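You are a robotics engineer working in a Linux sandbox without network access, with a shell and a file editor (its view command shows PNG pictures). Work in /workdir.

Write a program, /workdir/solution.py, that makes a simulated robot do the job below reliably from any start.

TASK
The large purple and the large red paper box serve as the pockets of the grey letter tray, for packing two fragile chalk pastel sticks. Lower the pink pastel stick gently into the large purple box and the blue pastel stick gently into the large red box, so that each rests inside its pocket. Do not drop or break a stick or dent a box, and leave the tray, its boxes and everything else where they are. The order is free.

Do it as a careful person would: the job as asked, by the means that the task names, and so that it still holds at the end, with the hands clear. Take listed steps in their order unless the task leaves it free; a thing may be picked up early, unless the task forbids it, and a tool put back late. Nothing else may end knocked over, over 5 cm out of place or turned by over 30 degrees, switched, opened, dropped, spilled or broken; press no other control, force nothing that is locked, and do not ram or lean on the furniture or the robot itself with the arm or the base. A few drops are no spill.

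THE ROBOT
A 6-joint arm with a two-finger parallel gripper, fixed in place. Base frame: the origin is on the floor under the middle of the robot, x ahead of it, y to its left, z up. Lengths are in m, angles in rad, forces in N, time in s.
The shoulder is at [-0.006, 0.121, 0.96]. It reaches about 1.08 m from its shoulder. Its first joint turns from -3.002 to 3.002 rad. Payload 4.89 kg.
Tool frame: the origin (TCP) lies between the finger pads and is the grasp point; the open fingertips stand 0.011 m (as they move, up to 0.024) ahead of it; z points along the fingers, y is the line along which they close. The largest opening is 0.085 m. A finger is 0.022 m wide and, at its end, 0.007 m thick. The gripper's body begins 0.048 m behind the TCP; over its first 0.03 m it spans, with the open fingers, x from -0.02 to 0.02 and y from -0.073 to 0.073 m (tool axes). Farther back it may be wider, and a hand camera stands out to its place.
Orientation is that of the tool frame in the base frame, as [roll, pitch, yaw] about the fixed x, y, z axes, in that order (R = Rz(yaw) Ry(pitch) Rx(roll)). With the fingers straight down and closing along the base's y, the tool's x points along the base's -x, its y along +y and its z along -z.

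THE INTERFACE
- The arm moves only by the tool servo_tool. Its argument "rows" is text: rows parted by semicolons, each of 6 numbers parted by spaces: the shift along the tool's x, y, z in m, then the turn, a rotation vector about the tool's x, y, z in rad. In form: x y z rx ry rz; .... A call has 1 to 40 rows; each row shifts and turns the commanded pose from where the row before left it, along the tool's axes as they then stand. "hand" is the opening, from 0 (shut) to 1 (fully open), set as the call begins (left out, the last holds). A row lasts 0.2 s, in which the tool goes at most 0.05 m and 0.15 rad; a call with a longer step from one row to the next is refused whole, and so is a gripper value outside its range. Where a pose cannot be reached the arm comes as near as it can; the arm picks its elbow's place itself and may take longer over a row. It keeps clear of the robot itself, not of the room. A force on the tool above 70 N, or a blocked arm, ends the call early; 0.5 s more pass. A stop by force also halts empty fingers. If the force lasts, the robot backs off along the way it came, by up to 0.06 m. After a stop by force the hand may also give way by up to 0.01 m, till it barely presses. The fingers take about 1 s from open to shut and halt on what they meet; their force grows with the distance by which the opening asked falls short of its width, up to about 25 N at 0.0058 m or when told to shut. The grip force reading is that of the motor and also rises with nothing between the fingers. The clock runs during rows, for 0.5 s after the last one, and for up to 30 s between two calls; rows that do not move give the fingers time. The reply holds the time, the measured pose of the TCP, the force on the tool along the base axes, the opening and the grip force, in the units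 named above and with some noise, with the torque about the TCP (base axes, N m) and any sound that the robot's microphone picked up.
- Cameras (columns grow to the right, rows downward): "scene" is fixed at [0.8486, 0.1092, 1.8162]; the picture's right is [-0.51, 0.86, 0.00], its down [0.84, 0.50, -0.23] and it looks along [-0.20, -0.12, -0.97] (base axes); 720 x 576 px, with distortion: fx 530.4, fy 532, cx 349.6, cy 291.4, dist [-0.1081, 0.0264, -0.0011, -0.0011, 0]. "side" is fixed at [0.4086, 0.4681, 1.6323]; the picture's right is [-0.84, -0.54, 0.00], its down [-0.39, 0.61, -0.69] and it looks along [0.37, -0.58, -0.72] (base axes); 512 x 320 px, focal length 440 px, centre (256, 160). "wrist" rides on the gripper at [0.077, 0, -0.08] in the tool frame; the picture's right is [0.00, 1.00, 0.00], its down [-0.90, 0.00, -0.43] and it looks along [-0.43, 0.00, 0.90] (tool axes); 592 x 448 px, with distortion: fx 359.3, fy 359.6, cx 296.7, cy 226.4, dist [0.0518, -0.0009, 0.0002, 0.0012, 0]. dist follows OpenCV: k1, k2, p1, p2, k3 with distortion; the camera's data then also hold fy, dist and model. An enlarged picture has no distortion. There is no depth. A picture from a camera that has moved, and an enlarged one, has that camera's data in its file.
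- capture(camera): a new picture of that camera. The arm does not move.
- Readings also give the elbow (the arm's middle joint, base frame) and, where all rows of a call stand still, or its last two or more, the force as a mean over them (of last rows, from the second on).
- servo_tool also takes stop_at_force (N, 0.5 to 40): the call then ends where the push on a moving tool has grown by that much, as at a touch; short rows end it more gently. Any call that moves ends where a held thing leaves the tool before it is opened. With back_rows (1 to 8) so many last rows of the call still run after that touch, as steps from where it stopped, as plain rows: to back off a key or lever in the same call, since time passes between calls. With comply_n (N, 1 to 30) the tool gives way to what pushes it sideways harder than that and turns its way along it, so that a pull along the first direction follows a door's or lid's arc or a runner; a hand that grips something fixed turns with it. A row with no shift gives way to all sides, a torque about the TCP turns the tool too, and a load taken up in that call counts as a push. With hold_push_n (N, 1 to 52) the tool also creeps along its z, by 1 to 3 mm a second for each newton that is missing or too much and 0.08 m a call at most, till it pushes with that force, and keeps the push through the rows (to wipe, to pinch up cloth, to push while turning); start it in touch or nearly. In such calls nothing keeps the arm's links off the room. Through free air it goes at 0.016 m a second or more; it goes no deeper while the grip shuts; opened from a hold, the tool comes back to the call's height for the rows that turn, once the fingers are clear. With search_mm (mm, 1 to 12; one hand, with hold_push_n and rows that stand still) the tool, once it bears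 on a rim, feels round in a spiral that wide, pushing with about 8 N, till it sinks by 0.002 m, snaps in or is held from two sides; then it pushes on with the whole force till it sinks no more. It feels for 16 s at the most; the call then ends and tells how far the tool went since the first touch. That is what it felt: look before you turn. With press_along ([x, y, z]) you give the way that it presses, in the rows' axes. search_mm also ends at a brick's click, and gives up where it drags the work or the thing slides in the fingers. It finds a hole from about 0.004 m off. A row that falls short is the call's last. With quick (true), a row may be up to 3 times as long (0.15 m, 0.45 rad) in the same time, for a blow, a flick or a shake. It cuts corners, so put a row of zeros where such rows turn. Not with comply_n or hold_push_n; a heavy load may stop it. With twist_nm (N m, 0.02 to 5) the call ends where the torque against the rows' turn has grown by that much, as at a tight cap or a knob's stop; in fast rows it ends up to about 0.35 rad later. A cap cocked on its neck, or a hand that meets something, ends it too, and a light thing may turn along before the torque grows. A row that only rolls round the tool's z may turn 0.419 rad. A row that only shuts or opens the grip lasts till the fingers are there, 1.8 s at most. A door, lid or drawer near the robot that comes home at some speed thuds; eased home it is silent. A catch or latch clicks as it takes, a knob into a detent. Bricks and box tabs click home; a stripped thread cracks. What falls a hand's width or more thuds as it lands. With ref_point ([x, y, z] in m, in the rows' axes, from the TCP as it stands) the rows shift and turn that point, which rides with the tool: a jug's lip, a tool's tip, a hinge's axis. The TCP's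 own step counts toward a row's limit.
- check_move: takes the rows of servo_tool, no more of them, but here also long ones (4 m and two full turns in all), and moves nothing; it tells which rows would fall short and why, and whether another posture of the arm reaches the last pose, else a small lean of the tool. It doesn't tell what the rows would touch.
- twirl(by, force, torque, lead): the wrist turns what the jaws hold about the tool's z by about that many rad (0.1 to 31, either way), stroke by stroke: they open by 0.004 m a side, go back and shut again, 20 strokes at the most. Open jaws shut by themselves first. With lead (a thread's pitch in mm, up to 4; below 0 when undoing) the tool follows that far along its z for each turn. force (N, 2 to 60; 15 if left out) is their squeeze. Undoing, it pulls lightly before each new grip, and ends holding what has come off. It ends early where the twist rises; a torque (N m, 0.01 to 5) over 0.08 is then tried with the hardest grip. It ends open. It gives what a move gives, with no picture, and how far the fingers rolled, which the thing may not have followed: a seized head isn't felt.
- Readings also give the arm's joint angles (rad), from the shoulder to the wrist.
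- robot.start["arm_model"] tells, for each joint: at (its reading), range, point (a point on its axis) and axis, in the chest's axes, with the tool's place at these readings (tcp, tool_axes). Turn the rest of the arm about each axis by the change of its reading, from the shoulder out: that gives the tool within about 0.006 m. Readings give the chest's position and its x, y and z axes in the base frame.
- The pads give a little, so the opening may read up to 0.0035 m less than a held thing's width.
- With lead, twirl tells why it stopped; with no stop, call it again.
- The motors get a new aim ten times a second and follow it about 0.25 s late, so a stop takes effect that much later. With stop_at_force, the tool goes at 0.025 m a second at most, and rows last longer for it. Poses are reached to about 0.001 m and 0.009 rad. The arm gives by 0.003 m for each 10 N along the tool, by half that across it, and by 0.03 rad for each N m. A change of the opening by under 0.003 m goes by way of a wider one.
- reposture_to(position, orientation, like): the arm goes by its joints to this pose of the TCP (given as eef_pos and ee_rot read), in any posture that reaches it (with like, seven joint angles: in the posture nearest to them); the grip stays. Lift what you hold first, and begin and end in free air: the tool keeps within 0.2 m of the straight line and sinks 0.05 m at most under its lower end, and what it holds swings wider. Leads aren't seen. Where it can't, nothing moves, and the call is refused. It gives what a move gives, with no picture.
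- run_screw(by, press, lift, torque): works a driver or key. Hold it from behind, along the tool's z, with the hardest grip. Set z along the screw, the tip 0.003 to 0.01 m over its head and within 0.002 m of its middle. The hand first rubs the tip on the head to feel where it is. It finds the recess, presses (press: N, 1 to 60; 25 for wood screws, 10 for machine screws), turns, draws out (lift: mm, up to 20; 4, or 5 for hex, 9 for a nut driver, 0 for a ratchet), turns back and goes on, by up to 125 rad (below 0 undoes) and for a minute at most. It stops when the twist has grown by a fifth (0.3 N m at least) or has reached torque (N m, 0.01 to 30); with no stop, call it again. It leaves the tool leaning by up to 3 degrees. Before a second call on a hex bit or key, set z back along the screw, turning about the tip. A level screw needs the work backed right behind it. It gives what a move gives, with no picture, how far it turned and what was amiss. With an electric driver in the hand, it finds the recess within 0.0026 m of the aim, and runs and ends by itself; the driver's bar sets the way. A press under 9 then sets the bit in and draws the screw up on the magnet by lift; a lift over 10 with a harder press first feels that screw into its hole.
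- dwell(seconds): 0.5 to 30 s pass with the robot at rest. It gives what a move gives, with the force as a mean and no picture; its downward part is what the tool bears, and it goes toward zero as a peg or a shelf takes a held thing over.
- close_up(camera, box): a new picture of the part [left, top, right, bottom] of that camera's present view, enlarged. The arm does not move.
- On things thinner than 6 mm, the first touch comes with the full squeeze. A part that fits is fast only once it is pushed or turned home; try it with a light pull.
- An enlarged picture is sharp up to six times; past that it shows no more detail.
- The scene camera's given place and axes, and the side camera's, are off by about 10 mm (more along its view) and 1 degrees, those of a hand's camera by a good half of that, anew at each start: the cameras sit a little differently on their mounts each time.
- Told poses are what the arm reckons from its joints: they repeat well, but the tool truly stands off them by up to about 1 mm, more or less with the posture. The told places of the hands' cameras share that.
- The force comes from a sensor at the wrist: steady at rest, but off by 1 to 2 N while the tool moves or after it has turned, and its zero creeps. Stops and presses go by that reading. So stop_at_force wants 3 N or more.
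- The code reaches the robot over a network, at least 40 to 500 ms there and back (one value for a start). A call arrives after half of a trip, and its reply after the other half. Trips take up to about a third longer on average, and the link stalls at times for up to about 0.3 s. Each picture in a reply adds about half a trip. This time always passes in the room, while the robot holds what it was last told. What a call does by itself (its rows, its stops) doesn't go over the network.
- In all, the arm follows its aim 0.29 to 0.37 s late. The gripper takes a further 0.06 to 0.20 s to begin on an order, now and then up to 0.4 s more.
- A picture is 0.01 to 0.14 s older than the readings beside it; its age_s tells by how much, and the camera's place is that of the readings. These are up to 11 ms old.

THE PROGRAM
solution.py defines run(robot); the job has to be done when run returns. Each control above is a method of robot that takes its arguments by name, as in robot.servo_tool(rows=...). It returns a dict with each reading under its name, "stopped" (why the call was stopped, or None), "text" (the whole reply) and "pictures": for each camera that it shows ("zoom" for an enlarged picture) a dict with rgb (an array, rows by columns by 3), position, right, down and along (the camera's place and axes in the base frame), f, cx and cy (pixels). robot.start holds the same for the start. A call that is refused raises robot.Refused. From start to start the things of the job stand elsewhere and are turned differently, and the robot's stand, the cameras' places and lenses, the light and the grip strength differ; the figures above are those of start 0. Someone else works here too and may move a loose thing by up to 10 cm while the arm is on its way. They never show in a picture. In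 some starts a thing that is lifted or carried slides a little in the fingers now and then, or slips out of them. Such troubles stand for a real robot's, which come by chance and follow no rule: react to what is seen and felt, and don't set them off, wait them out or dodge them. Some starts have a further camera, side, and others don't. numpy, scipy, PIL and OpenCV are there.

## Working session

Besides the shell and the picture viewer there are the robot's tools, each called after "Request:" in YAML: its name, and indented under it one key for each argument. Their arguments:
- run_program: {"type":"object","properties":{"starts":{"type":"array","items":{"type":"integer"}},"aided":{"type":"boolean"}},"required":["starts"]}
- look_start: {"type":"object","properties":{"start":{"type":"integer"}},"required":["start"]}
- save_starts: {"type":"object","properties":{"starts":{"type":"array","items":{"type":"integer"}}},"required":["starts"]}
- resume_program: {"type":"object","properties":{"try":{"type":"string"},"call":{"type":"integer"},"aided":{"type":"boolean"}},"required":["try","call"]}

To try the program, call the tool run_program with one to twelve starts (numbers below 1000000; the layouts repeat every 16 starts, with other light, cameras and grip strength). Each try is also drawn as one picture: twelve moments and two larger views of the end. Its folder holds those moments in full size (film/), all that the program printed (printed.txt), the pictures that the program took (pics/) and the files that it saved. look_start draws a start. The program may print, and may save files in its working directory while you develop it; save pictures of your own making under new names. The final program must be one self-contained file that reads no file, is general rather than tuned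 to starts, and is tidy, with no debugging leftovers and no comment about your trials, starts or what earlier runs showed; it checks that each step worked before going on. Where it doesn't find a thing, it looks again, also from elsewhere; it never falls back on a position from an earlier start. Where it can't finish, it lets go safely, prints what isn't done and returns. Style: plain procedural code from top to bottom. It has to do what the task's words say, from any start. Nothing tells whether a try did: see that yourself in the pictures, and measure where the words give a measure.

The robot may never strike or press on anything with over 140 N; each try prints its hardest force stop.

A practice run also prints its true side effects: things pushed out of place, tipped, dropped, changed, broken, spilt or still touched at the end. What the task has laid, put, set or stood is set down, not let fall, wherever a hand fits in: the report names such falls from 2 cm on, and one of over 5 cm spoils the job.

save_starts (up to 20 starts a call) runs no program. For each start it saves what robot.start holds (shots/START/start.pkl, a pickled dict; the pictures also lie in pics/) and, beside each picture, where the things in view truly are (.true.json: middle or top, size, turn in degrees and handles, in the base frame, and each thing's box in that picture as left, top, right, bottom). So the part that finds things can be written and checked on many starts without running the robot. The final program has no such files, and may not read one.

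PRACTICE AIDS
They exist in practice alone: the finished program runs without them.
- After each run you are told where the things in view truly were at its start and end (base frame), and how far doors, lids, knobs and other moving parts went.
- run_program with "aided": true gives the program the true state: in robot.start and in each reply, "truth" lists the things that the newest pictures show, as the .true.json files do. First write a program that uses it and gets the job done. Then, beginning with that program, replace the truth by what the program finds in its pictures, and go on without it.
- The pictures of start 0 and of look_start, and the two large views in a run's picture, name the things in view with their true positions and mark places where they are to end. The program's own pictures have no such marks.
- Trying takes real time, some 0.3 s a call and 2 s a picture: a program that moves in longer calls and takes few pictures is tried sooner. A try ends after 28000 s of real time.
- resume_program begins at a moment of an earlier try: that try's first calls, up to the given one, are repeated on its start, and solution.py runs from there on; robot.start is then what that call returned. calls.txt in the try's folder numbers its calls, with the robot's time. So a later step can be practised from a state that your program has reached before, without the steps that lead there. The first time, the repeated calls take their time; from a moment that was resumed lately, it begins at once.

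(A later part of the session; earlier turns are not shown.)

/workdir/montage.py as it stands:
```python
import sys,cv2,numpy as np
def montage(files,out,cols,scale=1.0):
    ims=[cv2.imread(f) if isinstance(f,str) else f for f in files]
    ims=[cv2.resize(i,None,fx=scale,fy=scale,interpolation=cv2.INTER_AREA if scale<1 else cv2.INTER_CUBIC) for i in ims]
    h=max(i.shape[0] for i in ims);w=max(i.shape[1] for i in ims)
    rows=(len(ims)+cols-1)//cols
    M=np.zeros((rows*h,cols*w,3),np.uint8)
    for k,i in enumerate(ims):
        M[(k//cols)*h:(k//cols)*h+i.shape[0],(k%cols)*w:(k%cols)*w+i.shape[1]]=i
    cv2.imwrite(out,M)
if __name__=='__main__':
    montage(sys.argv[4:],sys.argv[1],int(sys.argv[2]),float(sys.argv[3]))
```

View /workdir/view/a.png

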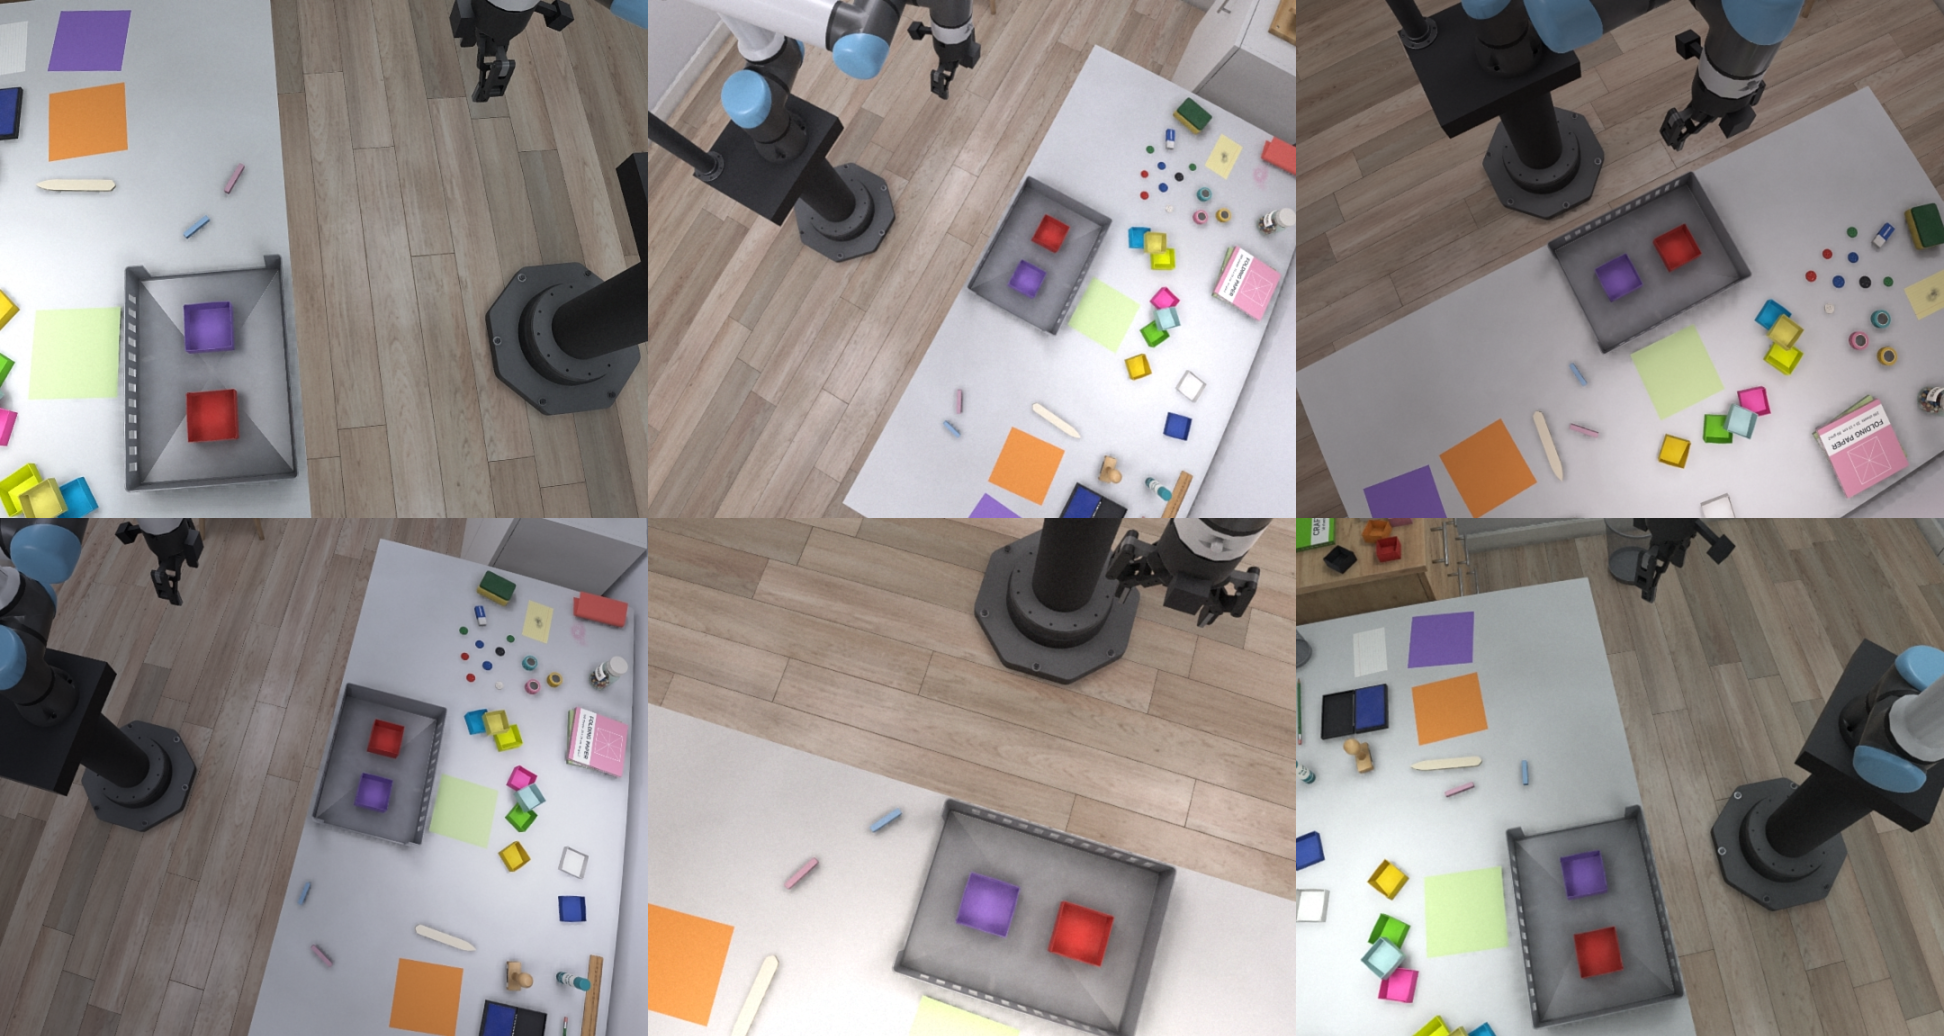

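View /workdir/view/b.png

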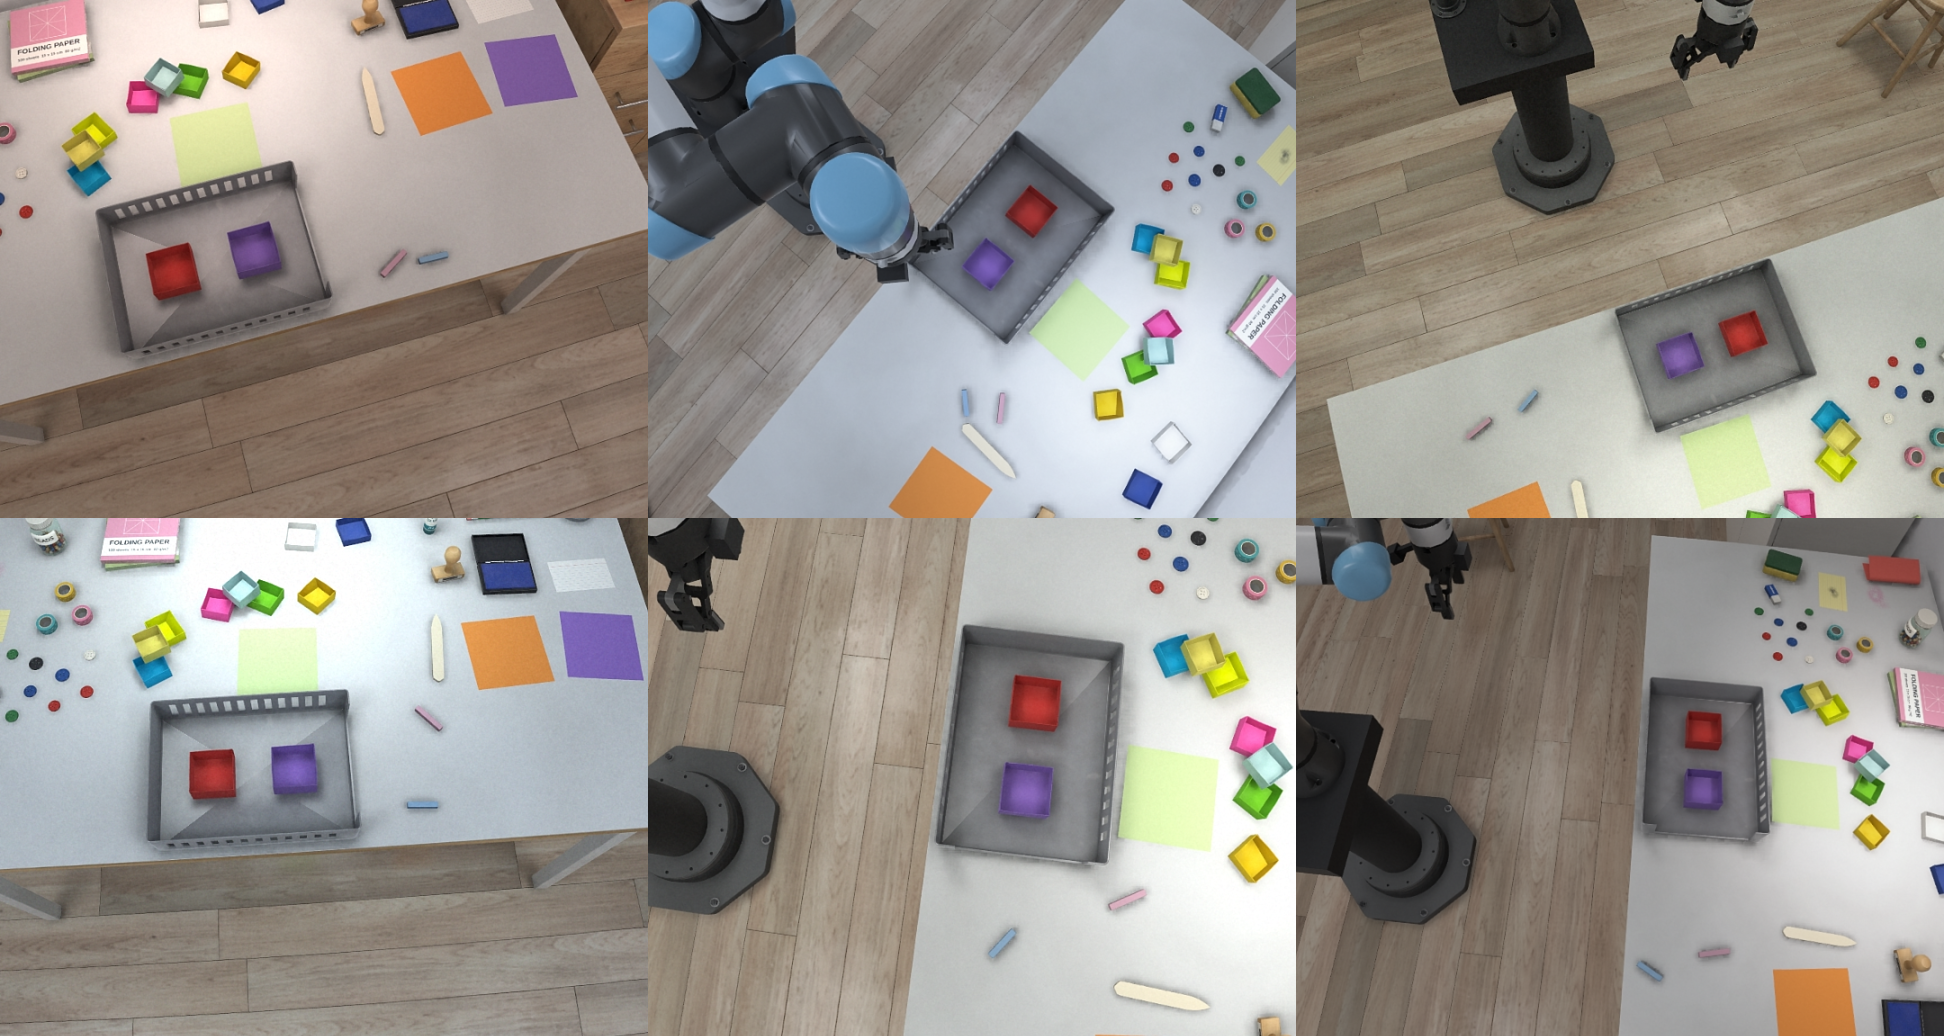

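View /workdir/view/c.png

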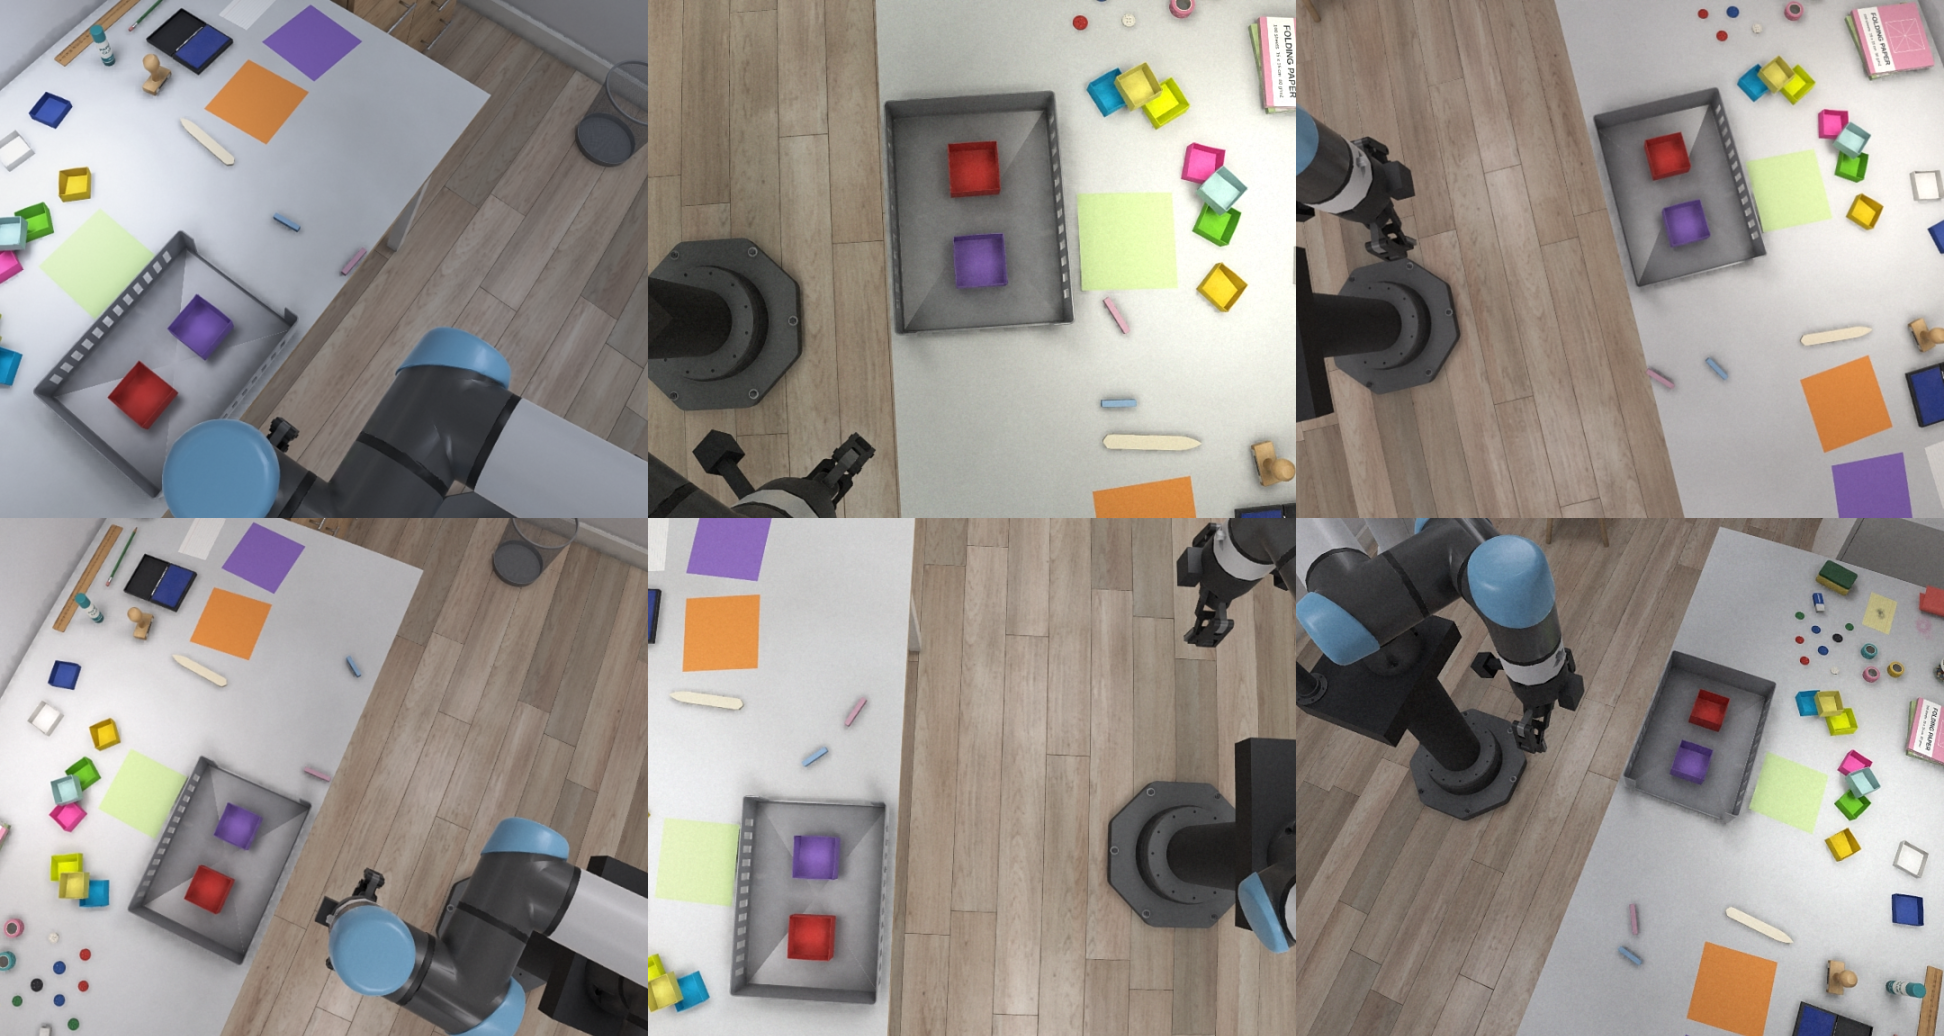

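View /workdir/view/d.png

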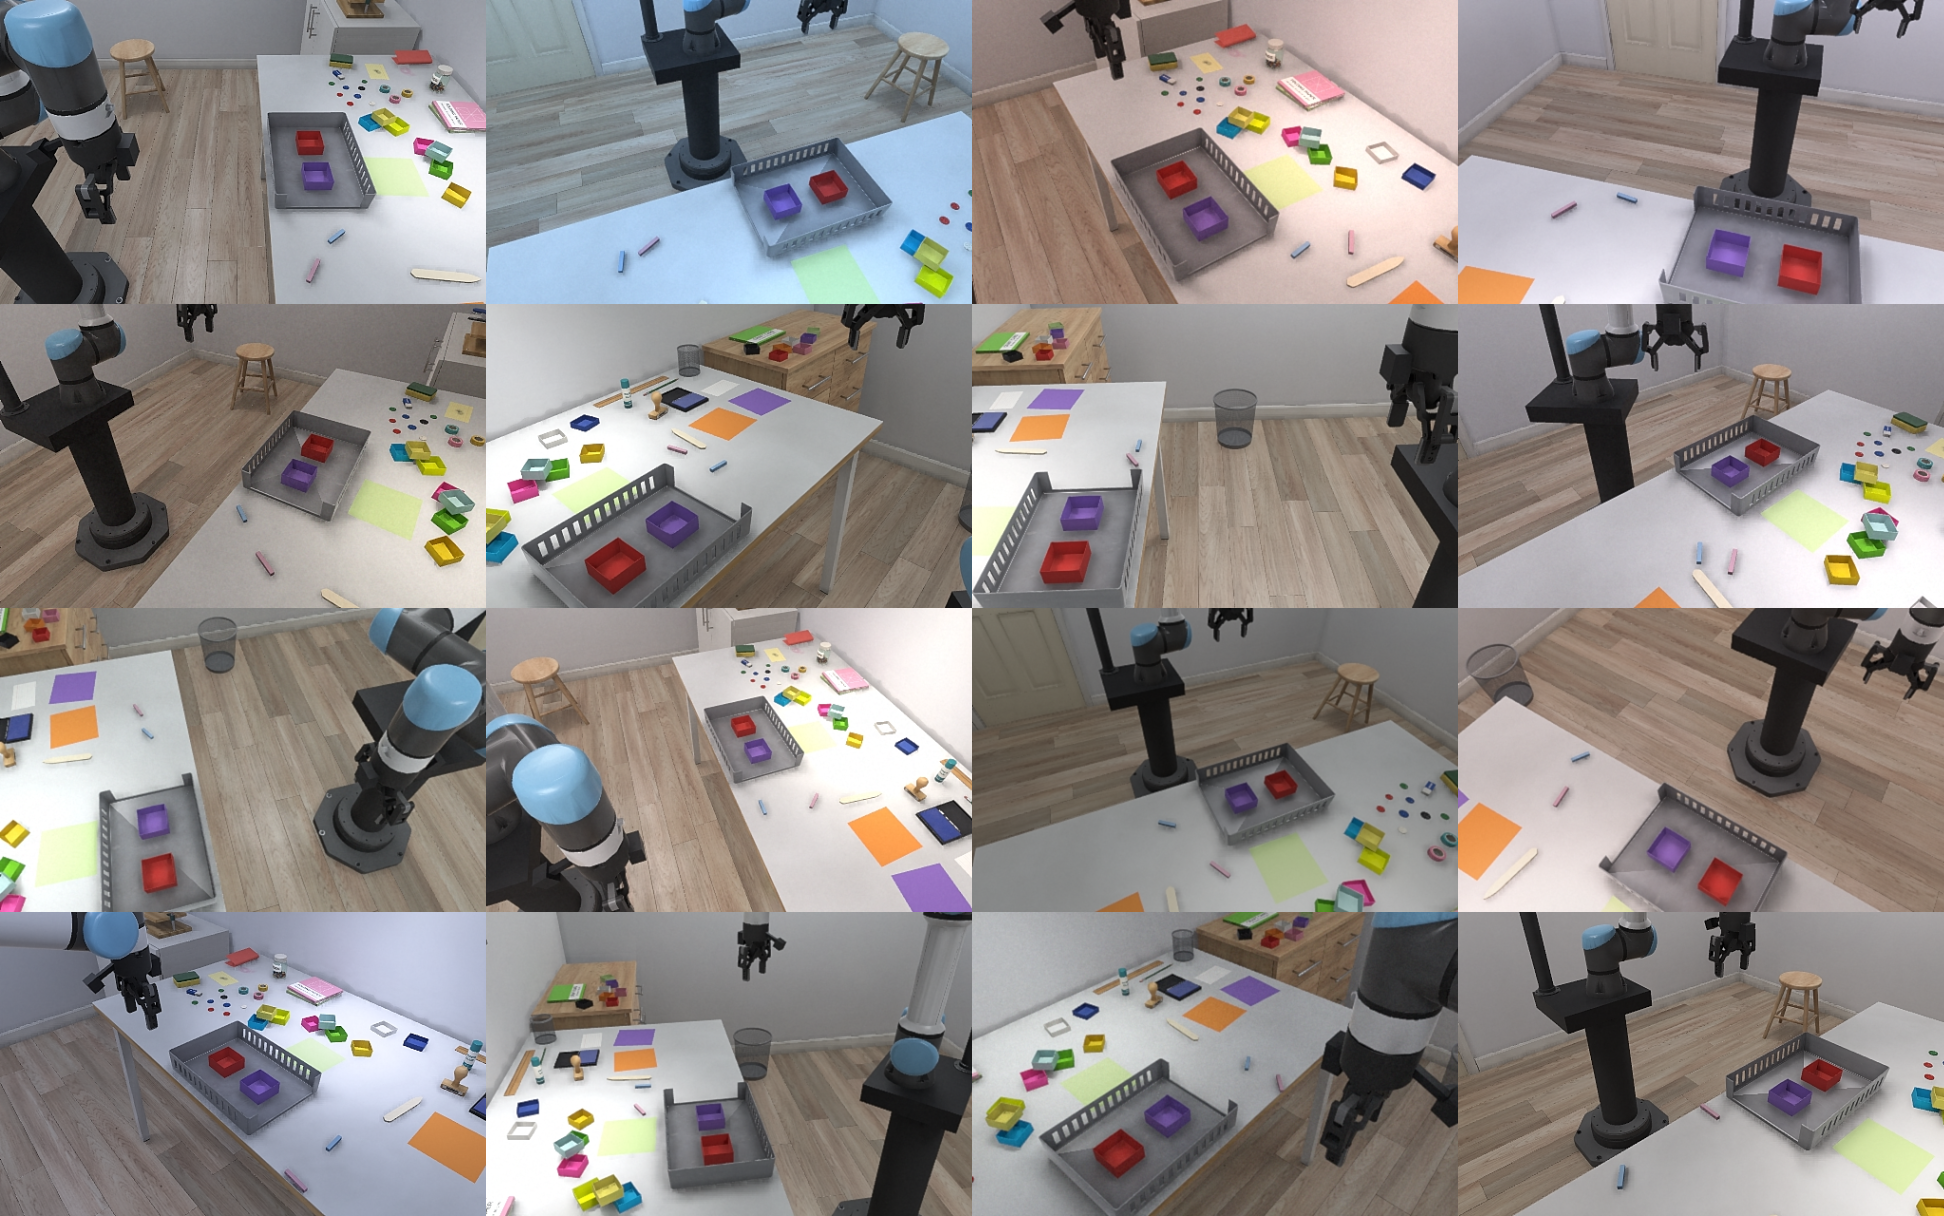

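```bash
cd /workdir; python3 montage.py view/a.png 3 0.9 shots/{3,6,8,13,16,18}/pics/000_wrist.png
cat > kin.py <<'E'
import pickle,numpy as np
from scipy.spatial.transform import Rotation as Rot
np.set_printoptions(precision=4,suppress=True,linewidth=200)
for i in range(8):
    s=pickle.load(open(f'shots/{i}/start.pkl','rb'))
    R=Rot.from_euler('xyz',s['ee_rot']).as_matrix();p=np.array(s['eef_pos'])
    w=s['pictures']['wrist']
    print(i,R.T@(w['position']-p),R.T@w['right'],R.T@w['along'],w['f'],w['fy'],w['cx'],w['cy'],w['dist'],w['rgb'].shape, s['joint angles'])
E
python3 kin.py
```

```text
0 [ 0.0771 -0.0017 -0.0804] [ 0.0009  1.     -0.0003] [-0.4322  0.0006  0.9018] 359.3 359.6 296.7 226.4 [ 0.0518 -0.0009  0.0002  0.0012  0.    ] (448, 592, 3) [0.497, 0.211, 0.0, 1.689, 1.901, 1.571, 0.497]
1 [ 0.0787 -0.0003 -0.0803] [-0.0004  1.     -0.0015] [-0.4294  0.0012  0.9031] 359.3 359.6 296.7 226.4 [ 0.0518 -0.0009  0.0002  0.0012  0.    ] (448, 592, 3) [-0.752, 0.079, 0.0, 1.785, 1.864, 1.571, -0.752]
2 [ 0.0777  0.001  -0.0802] [0.0002 1.     0.0001] [-0.4314  0.      0.9022] 359.3 359.6 296.7 226.4 [ 0.0518 -0.0009  0.0002  0.0012  0.    ] (448, 592, 3) [0.243, -0.024, 0.0, 1.848, 1.824, 1.571, 0.243]
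3 [ 0.0766  0.0014 -0.0804] [0.0004 1.     0.0005] [-0.4312 -0.0003  0.9023] 359.3 359.6 296.7 226.4 [ 0.0518 -0.0009  0.0002  0.0012  0.    ] (448, 592, 3) [0.066, 0.002, 0.0, 1.674, 1.677, 1.571, 0.066]
4 [ 0.0763 -0.001  -0.0797] [-0.0014  1.      0.0005] [-0.4301 -0.001   0.9029] 359.3 359.6 296.7 226.4 [ 0.0518 -0.0009  0.0002  0.0012  0.    ] (448, 592, 3) [0.211, -0.222, 0.0, 1.943, 1.723, 1.571, 0.209]
5 [ 0.0763 -0.001  -0.0803] [-0.0001  1.      0.0004] [-0.4291 -0.0004  0.9032] 359.3 359.6 296.7 226.4 [ 0.0518 -0.0009  0.0002  0.0012  0.    ] (448, 592, 3) [-0.044, -0.052, 0.0, 1.794, 1.742, 1.571, -0.042]
6 [ 0.0782 -0.0004 -0.0808] [-0.0003  1.     -0.0004] [-0.4298  0.0003  0.9029] 359.3 359.6 296.7 226.4 [ 0.0518 -0.0009  0.0002  0.0012  0.    ] (448, 592, 3) [0.072, -0.054, 0.0, 1.759, 1.705, 1.571, 0.072]
7 [ 0.0786  0.001  -0.0808] [ 0.0004  1.     -0.0013] [-0.4292  0.0013  0.9033] 359.3 359.6 296.7 226.4 [ 0.0518 -0.0009  0.0002  0.0012  0.    ] (448, 592, 3) [0.262, -0.262, 0.0, 1.874, 1.614, 1.571, 0.262]
```

View /workdir/view/a.png

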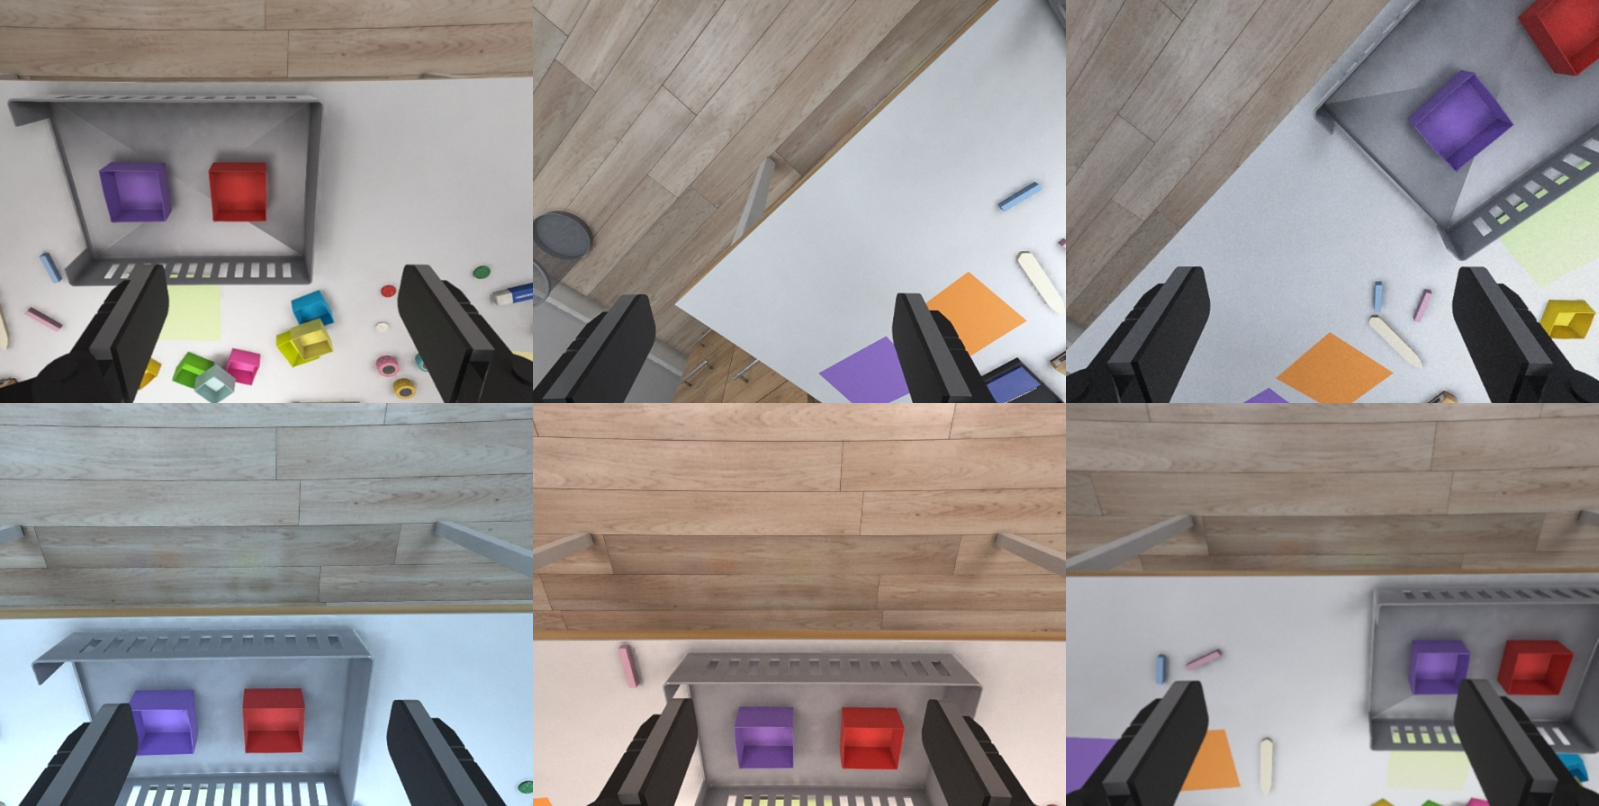

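```bash
cd /workdir; cat > kin.py <<'E'
import pickle,numpy as np,json
from scipy.spatial.transform import Rotation as Rot
np.set_printoptions(precision=4,suppress=True,linewidth=200)
s=pickle.load(open('shots/0/start.pkl','rb'))
m=s['arm_model']
P=np.array(m['point']);A=np.array(m['axis'])
for i in range(6): print(i,np.linalg.norm(P[i+1]-P[i]), (P[i+1]-P[i])@A[1])
print(np.linalg.norm(np.array(m['tcp'])-P[6]))
for i in range(16):
    t=json.load(open(f'shots/{i}/pics/000_scene.true.json'))['things']
    print(i,[(x['name'][:4],round(float(np.hypot(x['centre'][0]-.06,x['centre'][1])),3)) for x in t[:4]])
E
python3 kin.py
cat > solution.py <<'E'
import pickle
import numpy as np
from scipy.spatial.transform import Rotation as Rot
np.set_printoptions(precision=4,suppress=True,linewidth=200)
LOG=[]
S={}
def note(tag,r):
    S['r']=r if 'eef_pos' in r else S['r']
    LOG.append((tag,r))
    print(tag,{k:r.get(k) for k in ('clock','eef_pos','ee_rot','contact_force','grip_width','finger_force','stopped')},list(r.get('pictures',{})))
    return r
def down(yaw): return Rot.from_euler('z',yaw).as_matrix()@np.diag([-1.,1,-1])
def go(robot,p,R,tag,step=0.04,**kw):
    p0=np.array(S['r']['eef_pos']);R0=Rot.from_euler('xyz',S['r']['ee_rot']).as_matrix()
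    w=Rot.from_matrix(R0.T@R).as_rotvec()
    n=int(max(1,np.ceil(np.linalg.norm(p-p0)/step),np.ceil(np.linalg.norm(w)/0.12)))
    rows=[]
    for i in range(n):
        Ri=R0@Rot.from_rotvec(w*i/n).as_matrix()
        rows.append(np.r_[Ri.T@(p-p0)/n,w/n])
    rows+= [np.zeros(6)]*2
    print('   aim',p)
    return note(tag,robot.servo_tool(rows='; '.join(' '.join('%.6f'%v for v in r) for r in rows),**kw))
def hand(robot,w,n=5):
    return note('hand %.4f'%w,robot.servo_tool(rows='; '.join(['0 0 0 0 0 0']*n),hand=w/0.085))
def run(robot):
    S['r']=robot.start
    note('start',robot.start)
    T=robot.start['truth']
    print(T if not isinstance(T,dict) else list(T))
    T=T if isinstance(T,list) else T['things']
    T={t['name']:t for t in T}
    try:
      for sn,bn,g in (('pink pastel stick','purple large paper box',0.0085),('blue pastel stick','red large paper box',0.007)):
        st=T[sn];bx=T[bn]
        c=np.array(st['centre']);y=(np.radians(st['yaw'])+np.pi/2)%np.pi-np.pi/2
        b=np.array(bx['centre'])
        r=go(robot,c+[0,0,0.15],down(y),'over')
        print(r['text'])
        r=note('cap',robot.capture(camera='wrist'));print(r['text'],list(r))
        for w in (0.085,0.06,0.03,0.01,0.0,0.03):
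            hand(robot,w);note('cap',robot.capture(camera='wrist'))
        go(robot,c+[0,0,0.07],down(y),'over2');note('cap',robot.capture(camera='wrist'))
        go(robot,c+[0,0,0.026],down(y),'over3',step=0.01);note('cap',robot.capture(camera='wrist'))
        for z in (0.021,0.020,0.019,0.018,0.017,0.016):
            r=go(robot,c+[0,0,z],down(y),'probe')
        print(r['text'])
        go(robot,c+[0,0,0.021],down(y),'grasp')
        for w in (0.016,0.012,g):
            hand(robot,w)
        note('cap',robot.capture(camera='wrist'))
        go(robot,c+[0,0,0.10],down(y),'lift',step=0.015);note('cap',robot.capture(camera='wrist'))
        go(robot,np.r_[b[:2],0.855],down(np.pi/4*np.sign(y+.01)),'carry',step=0.02);note('cap',robot.capture(camera='wrist'))
        R=down(np.pi/4*np.sign(y+.01))
        go(robot,np.r_[b[:2],0.82],R,'low',step=0.01);note('cap',robot.capture(camera='wrist'))
        go(robot,np.r_[b[:2],0.786],R,'low',step=0.005);note('cap',robot.capture(camera='wrist'))
        for z in (0.783,0.782,0.781,0.780,0.779):
            go(robot,np.r_[b[:2],z],R,'probe')
        note('cap',robot.capture(camera='side'))
        hand(robot,0.018);note('cap',robot.capture(camera='wrist'))
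        go(robot,np.r_[b[:2],0.88],R,'up',step=0.01);note('cap',robot.capture(camera='wrist'))
      r=robot.check_move(rows='-0.3 0 0 0 0 0');print(r)
    finally:
        pickle.dump(LOG,open('log.pkl','wb'))
E
```

```text
0 0.13799757244241653 0.13800375
1 0.0 0.0
2 0.4447218231658977 -0.13099135
3 0.3919934055567772 -9.480000000012417e-06
4 0.12699181075959187 0.12699749999999999
5 0.14139045229434694 7.433000000001935e-05
0.14200007042251778
0 [('pink', 0.738), ('purp', 0.831), ('blue', 0.849), ('red ', 0.847)]
1 [('pink', 0.863), ('purp', 0.881), ('blue', 0.912), ('red ', 0.896)]
2 [('pink', 0.863), ('purp', 0.78), ('blue', 0.91), ('red ', 0.789)]
3 [('pink', 0.856), ('purp', 0.58), ('blue', 0.742), ('red ', 0.592)]
4 [('pink', 0.9), ('purp', 0.83), ('blue', 0.784), ('red ', 0.839)]
5 [('pink', 0.904), ('purp', 0.831), ('blue', 0.771), ('red ', 0.847)]
6 [('pink', 0.866), ('purp', 0.67), ('blue', 0.731), ('red ', 0.719)]
7 [('pink', 0.836), ('purp', 0.88), ('blue', 0.851), ('red ', 0.888)]
8 [('pink', 0.86), ('purp', 0.652), ('blue', 0.806), ('red ', 0.682)]
9 [('pink', 0.912), ('purp', 0.834), ('blue', 0.854), ('red ', 0.859)]
10 [('pink', 0.945), ('purp', 0.831), ('blue', 0.78), ('red ', 0.847)]
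11 [('pink', 0.956), ('purp', 0.784), ('blue', 0.786), ('red ', 0.81)]
12 [('pink', 0.91), ('purp', 0.831), ('blue', 0.812), ('red ', 0.847)]
13 [('pink', 0.689), ('purp', 0.781), ('blue', 0.819), ('red ', 0.798)]
14 [('pink', 0.849), ('purp', 0.652), ('blue', 0.854), ('red ', 0.682)]
15 [('pink', 0.815), ('purp', 0.88), ('blue', 0.923), ('red ', 0.888)]
```

Request:
run_program:
  starts: [0]
  aided: true

```text
start 0: the program ran to its end; ended at 129 s after 95 calls; force stops 0; side effects: none; picture: runs/002_start0/film.png
truly, at the start (base frame, m): pink pastel stick middle [0.785, -0.14, 0.755], turned 0.0 degrees; purple large paper box middle [0.89, 0.03, 0.772], turned -90.0 degrees; blue pastel stick middle [0.809, -0.399, 0.755], turned 142.0 degrees; red large paper box middle [0.89, 0.17, 0.772], turned -90.0 degrees
truly, at the end (base frame, m): pink pastel stick middle [0.83, -0.196, 0.755], turned 17.0 degrees; purple large paper box middle [0.89, 0.03, 0.772], turned -90.0 degrees; blue pastel stick middle [0.891, 0.171, 0.76], turned 135.0 degrees; red large paper box middle [0.892, 0.171, 0.772], turned -90.0 degrees; letter tray middle [0.89, 0.1, 0.782], turned 0.0 degrees; blue paper box middle [1.116, 0.283, 0.763], turned -64.0 degrees; pale green paper sheet middle [1.12, 0.05, 0.751], its own corners [[1.048, 0.128, 0.752], [1.042, -0.022, 0.754], [1.191, -0.028, 0.75], [1.198, 0.121, 0.75]], 100% lying open; pale yellow paper box middle [1.152, 0.281, 0.788], turned -65.0 degrees; coat button middle [1.08, 0.41, 0.752], turned -61.0 degrees; neon yellow paper box middle [1.196, 0.262, 0.763], turned -62.0 degrees; hot pink paper box middle [1.248, 0.159, 0.763], turned -107.0 degrees; pale teal paper box middle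 [1.261, 0.112, 0.788], turned -48.0 degrees; green paper box middle [1.259, 0.067, 0.763], turned -121.0 degrees; golden yellow paper box middle [1.255, -0.033, 0.763], turned -135.0 degrees
and 0.0 rad; no clear posture reaches the last pose from here)', 'would fall short': 'row 1 (row 1: joint 3 at its end (1 is at the shoulder); short by 0.19 m and 0.0 rad; no clear posture reaches the last pose from here)', 'truth': [{'name': 'pink pastel stick', 'centre': [0.83, -0.196, 0.755], 'size': [0.06, 0.01, 0.01], 'yaw': 17.0, 'tilt': 0, 'foot_top_z': [0.75, 0.76]}, {'name': 'purple large paper box', 'centre': [0.89, 0.03, 0.772], 'size': [0.074, 0.075, 0.036], 'yaw': -90.0, 'tilt': 0, 'foot_top_z': [0.754, 0.79]}, {'name': 'blue pastel stick', 'centre': [0.891, 0.171, 0.76], 'size': [0.052, 0.01, 0.01], 'yaw': 135.0, 'tilt': 0, 'foot_top_z': [0.755, 0.765]}, {'name': 'red large paper box', 'centre': [0.892, 0.171, 0.772], 'size': [0.075, 0.074, 0.036], 'yaw': -90.0, 'tilt': 0, 'foot_top_z': [0.754, 0.79]}, {'name': 'letter tray', 'centre': [0.89, 0.1, 0.782], 'size': [0.255, 0.345, 0.065], 'yaw': 0.0, 'tilt': 0, 'foot_top_z': [0.75, 0.815]}, {'name': 'blue paper box', 'centre': [1.116, 0.283, 0.763], 'size': [0.056, 0.055, 0.026], 'yaw': -64.0, 'tilt': 0, 'foot_top_z': [0.75, 0.775]}, {'name': 'pale green paper sheet', 'centre': [1.12, 0.05, 0.751], 'corners': [[1.198, 0.121, 0.75], [1.048, 0.128, 0.752], [1.042, -0.022, 0.754], [1.191, -0.028, 0.75]], 'top_z': 0.755, 'own_corners': [[1.048, 0.128, 0.752], [1.042, -0.022, 0.754], [1.191, -0.028, 0.75], [1.198, 0.121, 0.75]], 'lies_open': 1.0}, {'name': 'pale yellow paper box', 'centre': [1.152, 0.281, 0.788], 'size': [0.053, 0.055, 0.026], 'yaw': -65.0, 'tilt': 0, 'foot_top_z': [0.775, 0.801]}, {'name': 'coat button', 'centre':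 [1.08, 0.41, 0.752], 'size': [0.025, 0.025, 0.004], 'yaw': -61.0, 'tilt': 0, 'foot_top_z': [0.75, 0.754]}, {'name': 'neon yellow paper box', 'centre': [1.196, 0.262, 0.763], 'size': [0.059, 0.062, 0.026], 'yaw': -62.0, 'tilt': 0, 'foot_top_z': [0.75, 0.775]}, {'name': 'hot pink paper box', 'centre': [1.248, 0.159, 0.763], 'size': [0.056, 0.055, 0.026], 'yaw': -107.0, 'tilt': 0, 'foot_top_z': [0.75, 0.775]}, {'name': 'pale teal paper box', 'centre': [1.261, 0.112, 0.788], 'size': [0.054, 0.053, 0.026], 'yaw': -48.0, 'tilt': 0, 'foot_top_z': [0.775, 0.801]}, {'name': 'green paper box', 'centre': [1.259, 0.067, 0.763], 'size': [0.056, 0.054, 0.026], 'yaw': -121.0, 'tilt': 0, 'foot_top_z': [0.75, 0.775]}, {'name': 'golden yellow paper box', 'centre': [1.255, -0.033, 0.763], 'size': [0.054, 0.053, 0.026], 'yaw': -135.0, 'tilt': 0, 'foot_top_z': [0.75, 0.775]}], 'pictures': {}}
```

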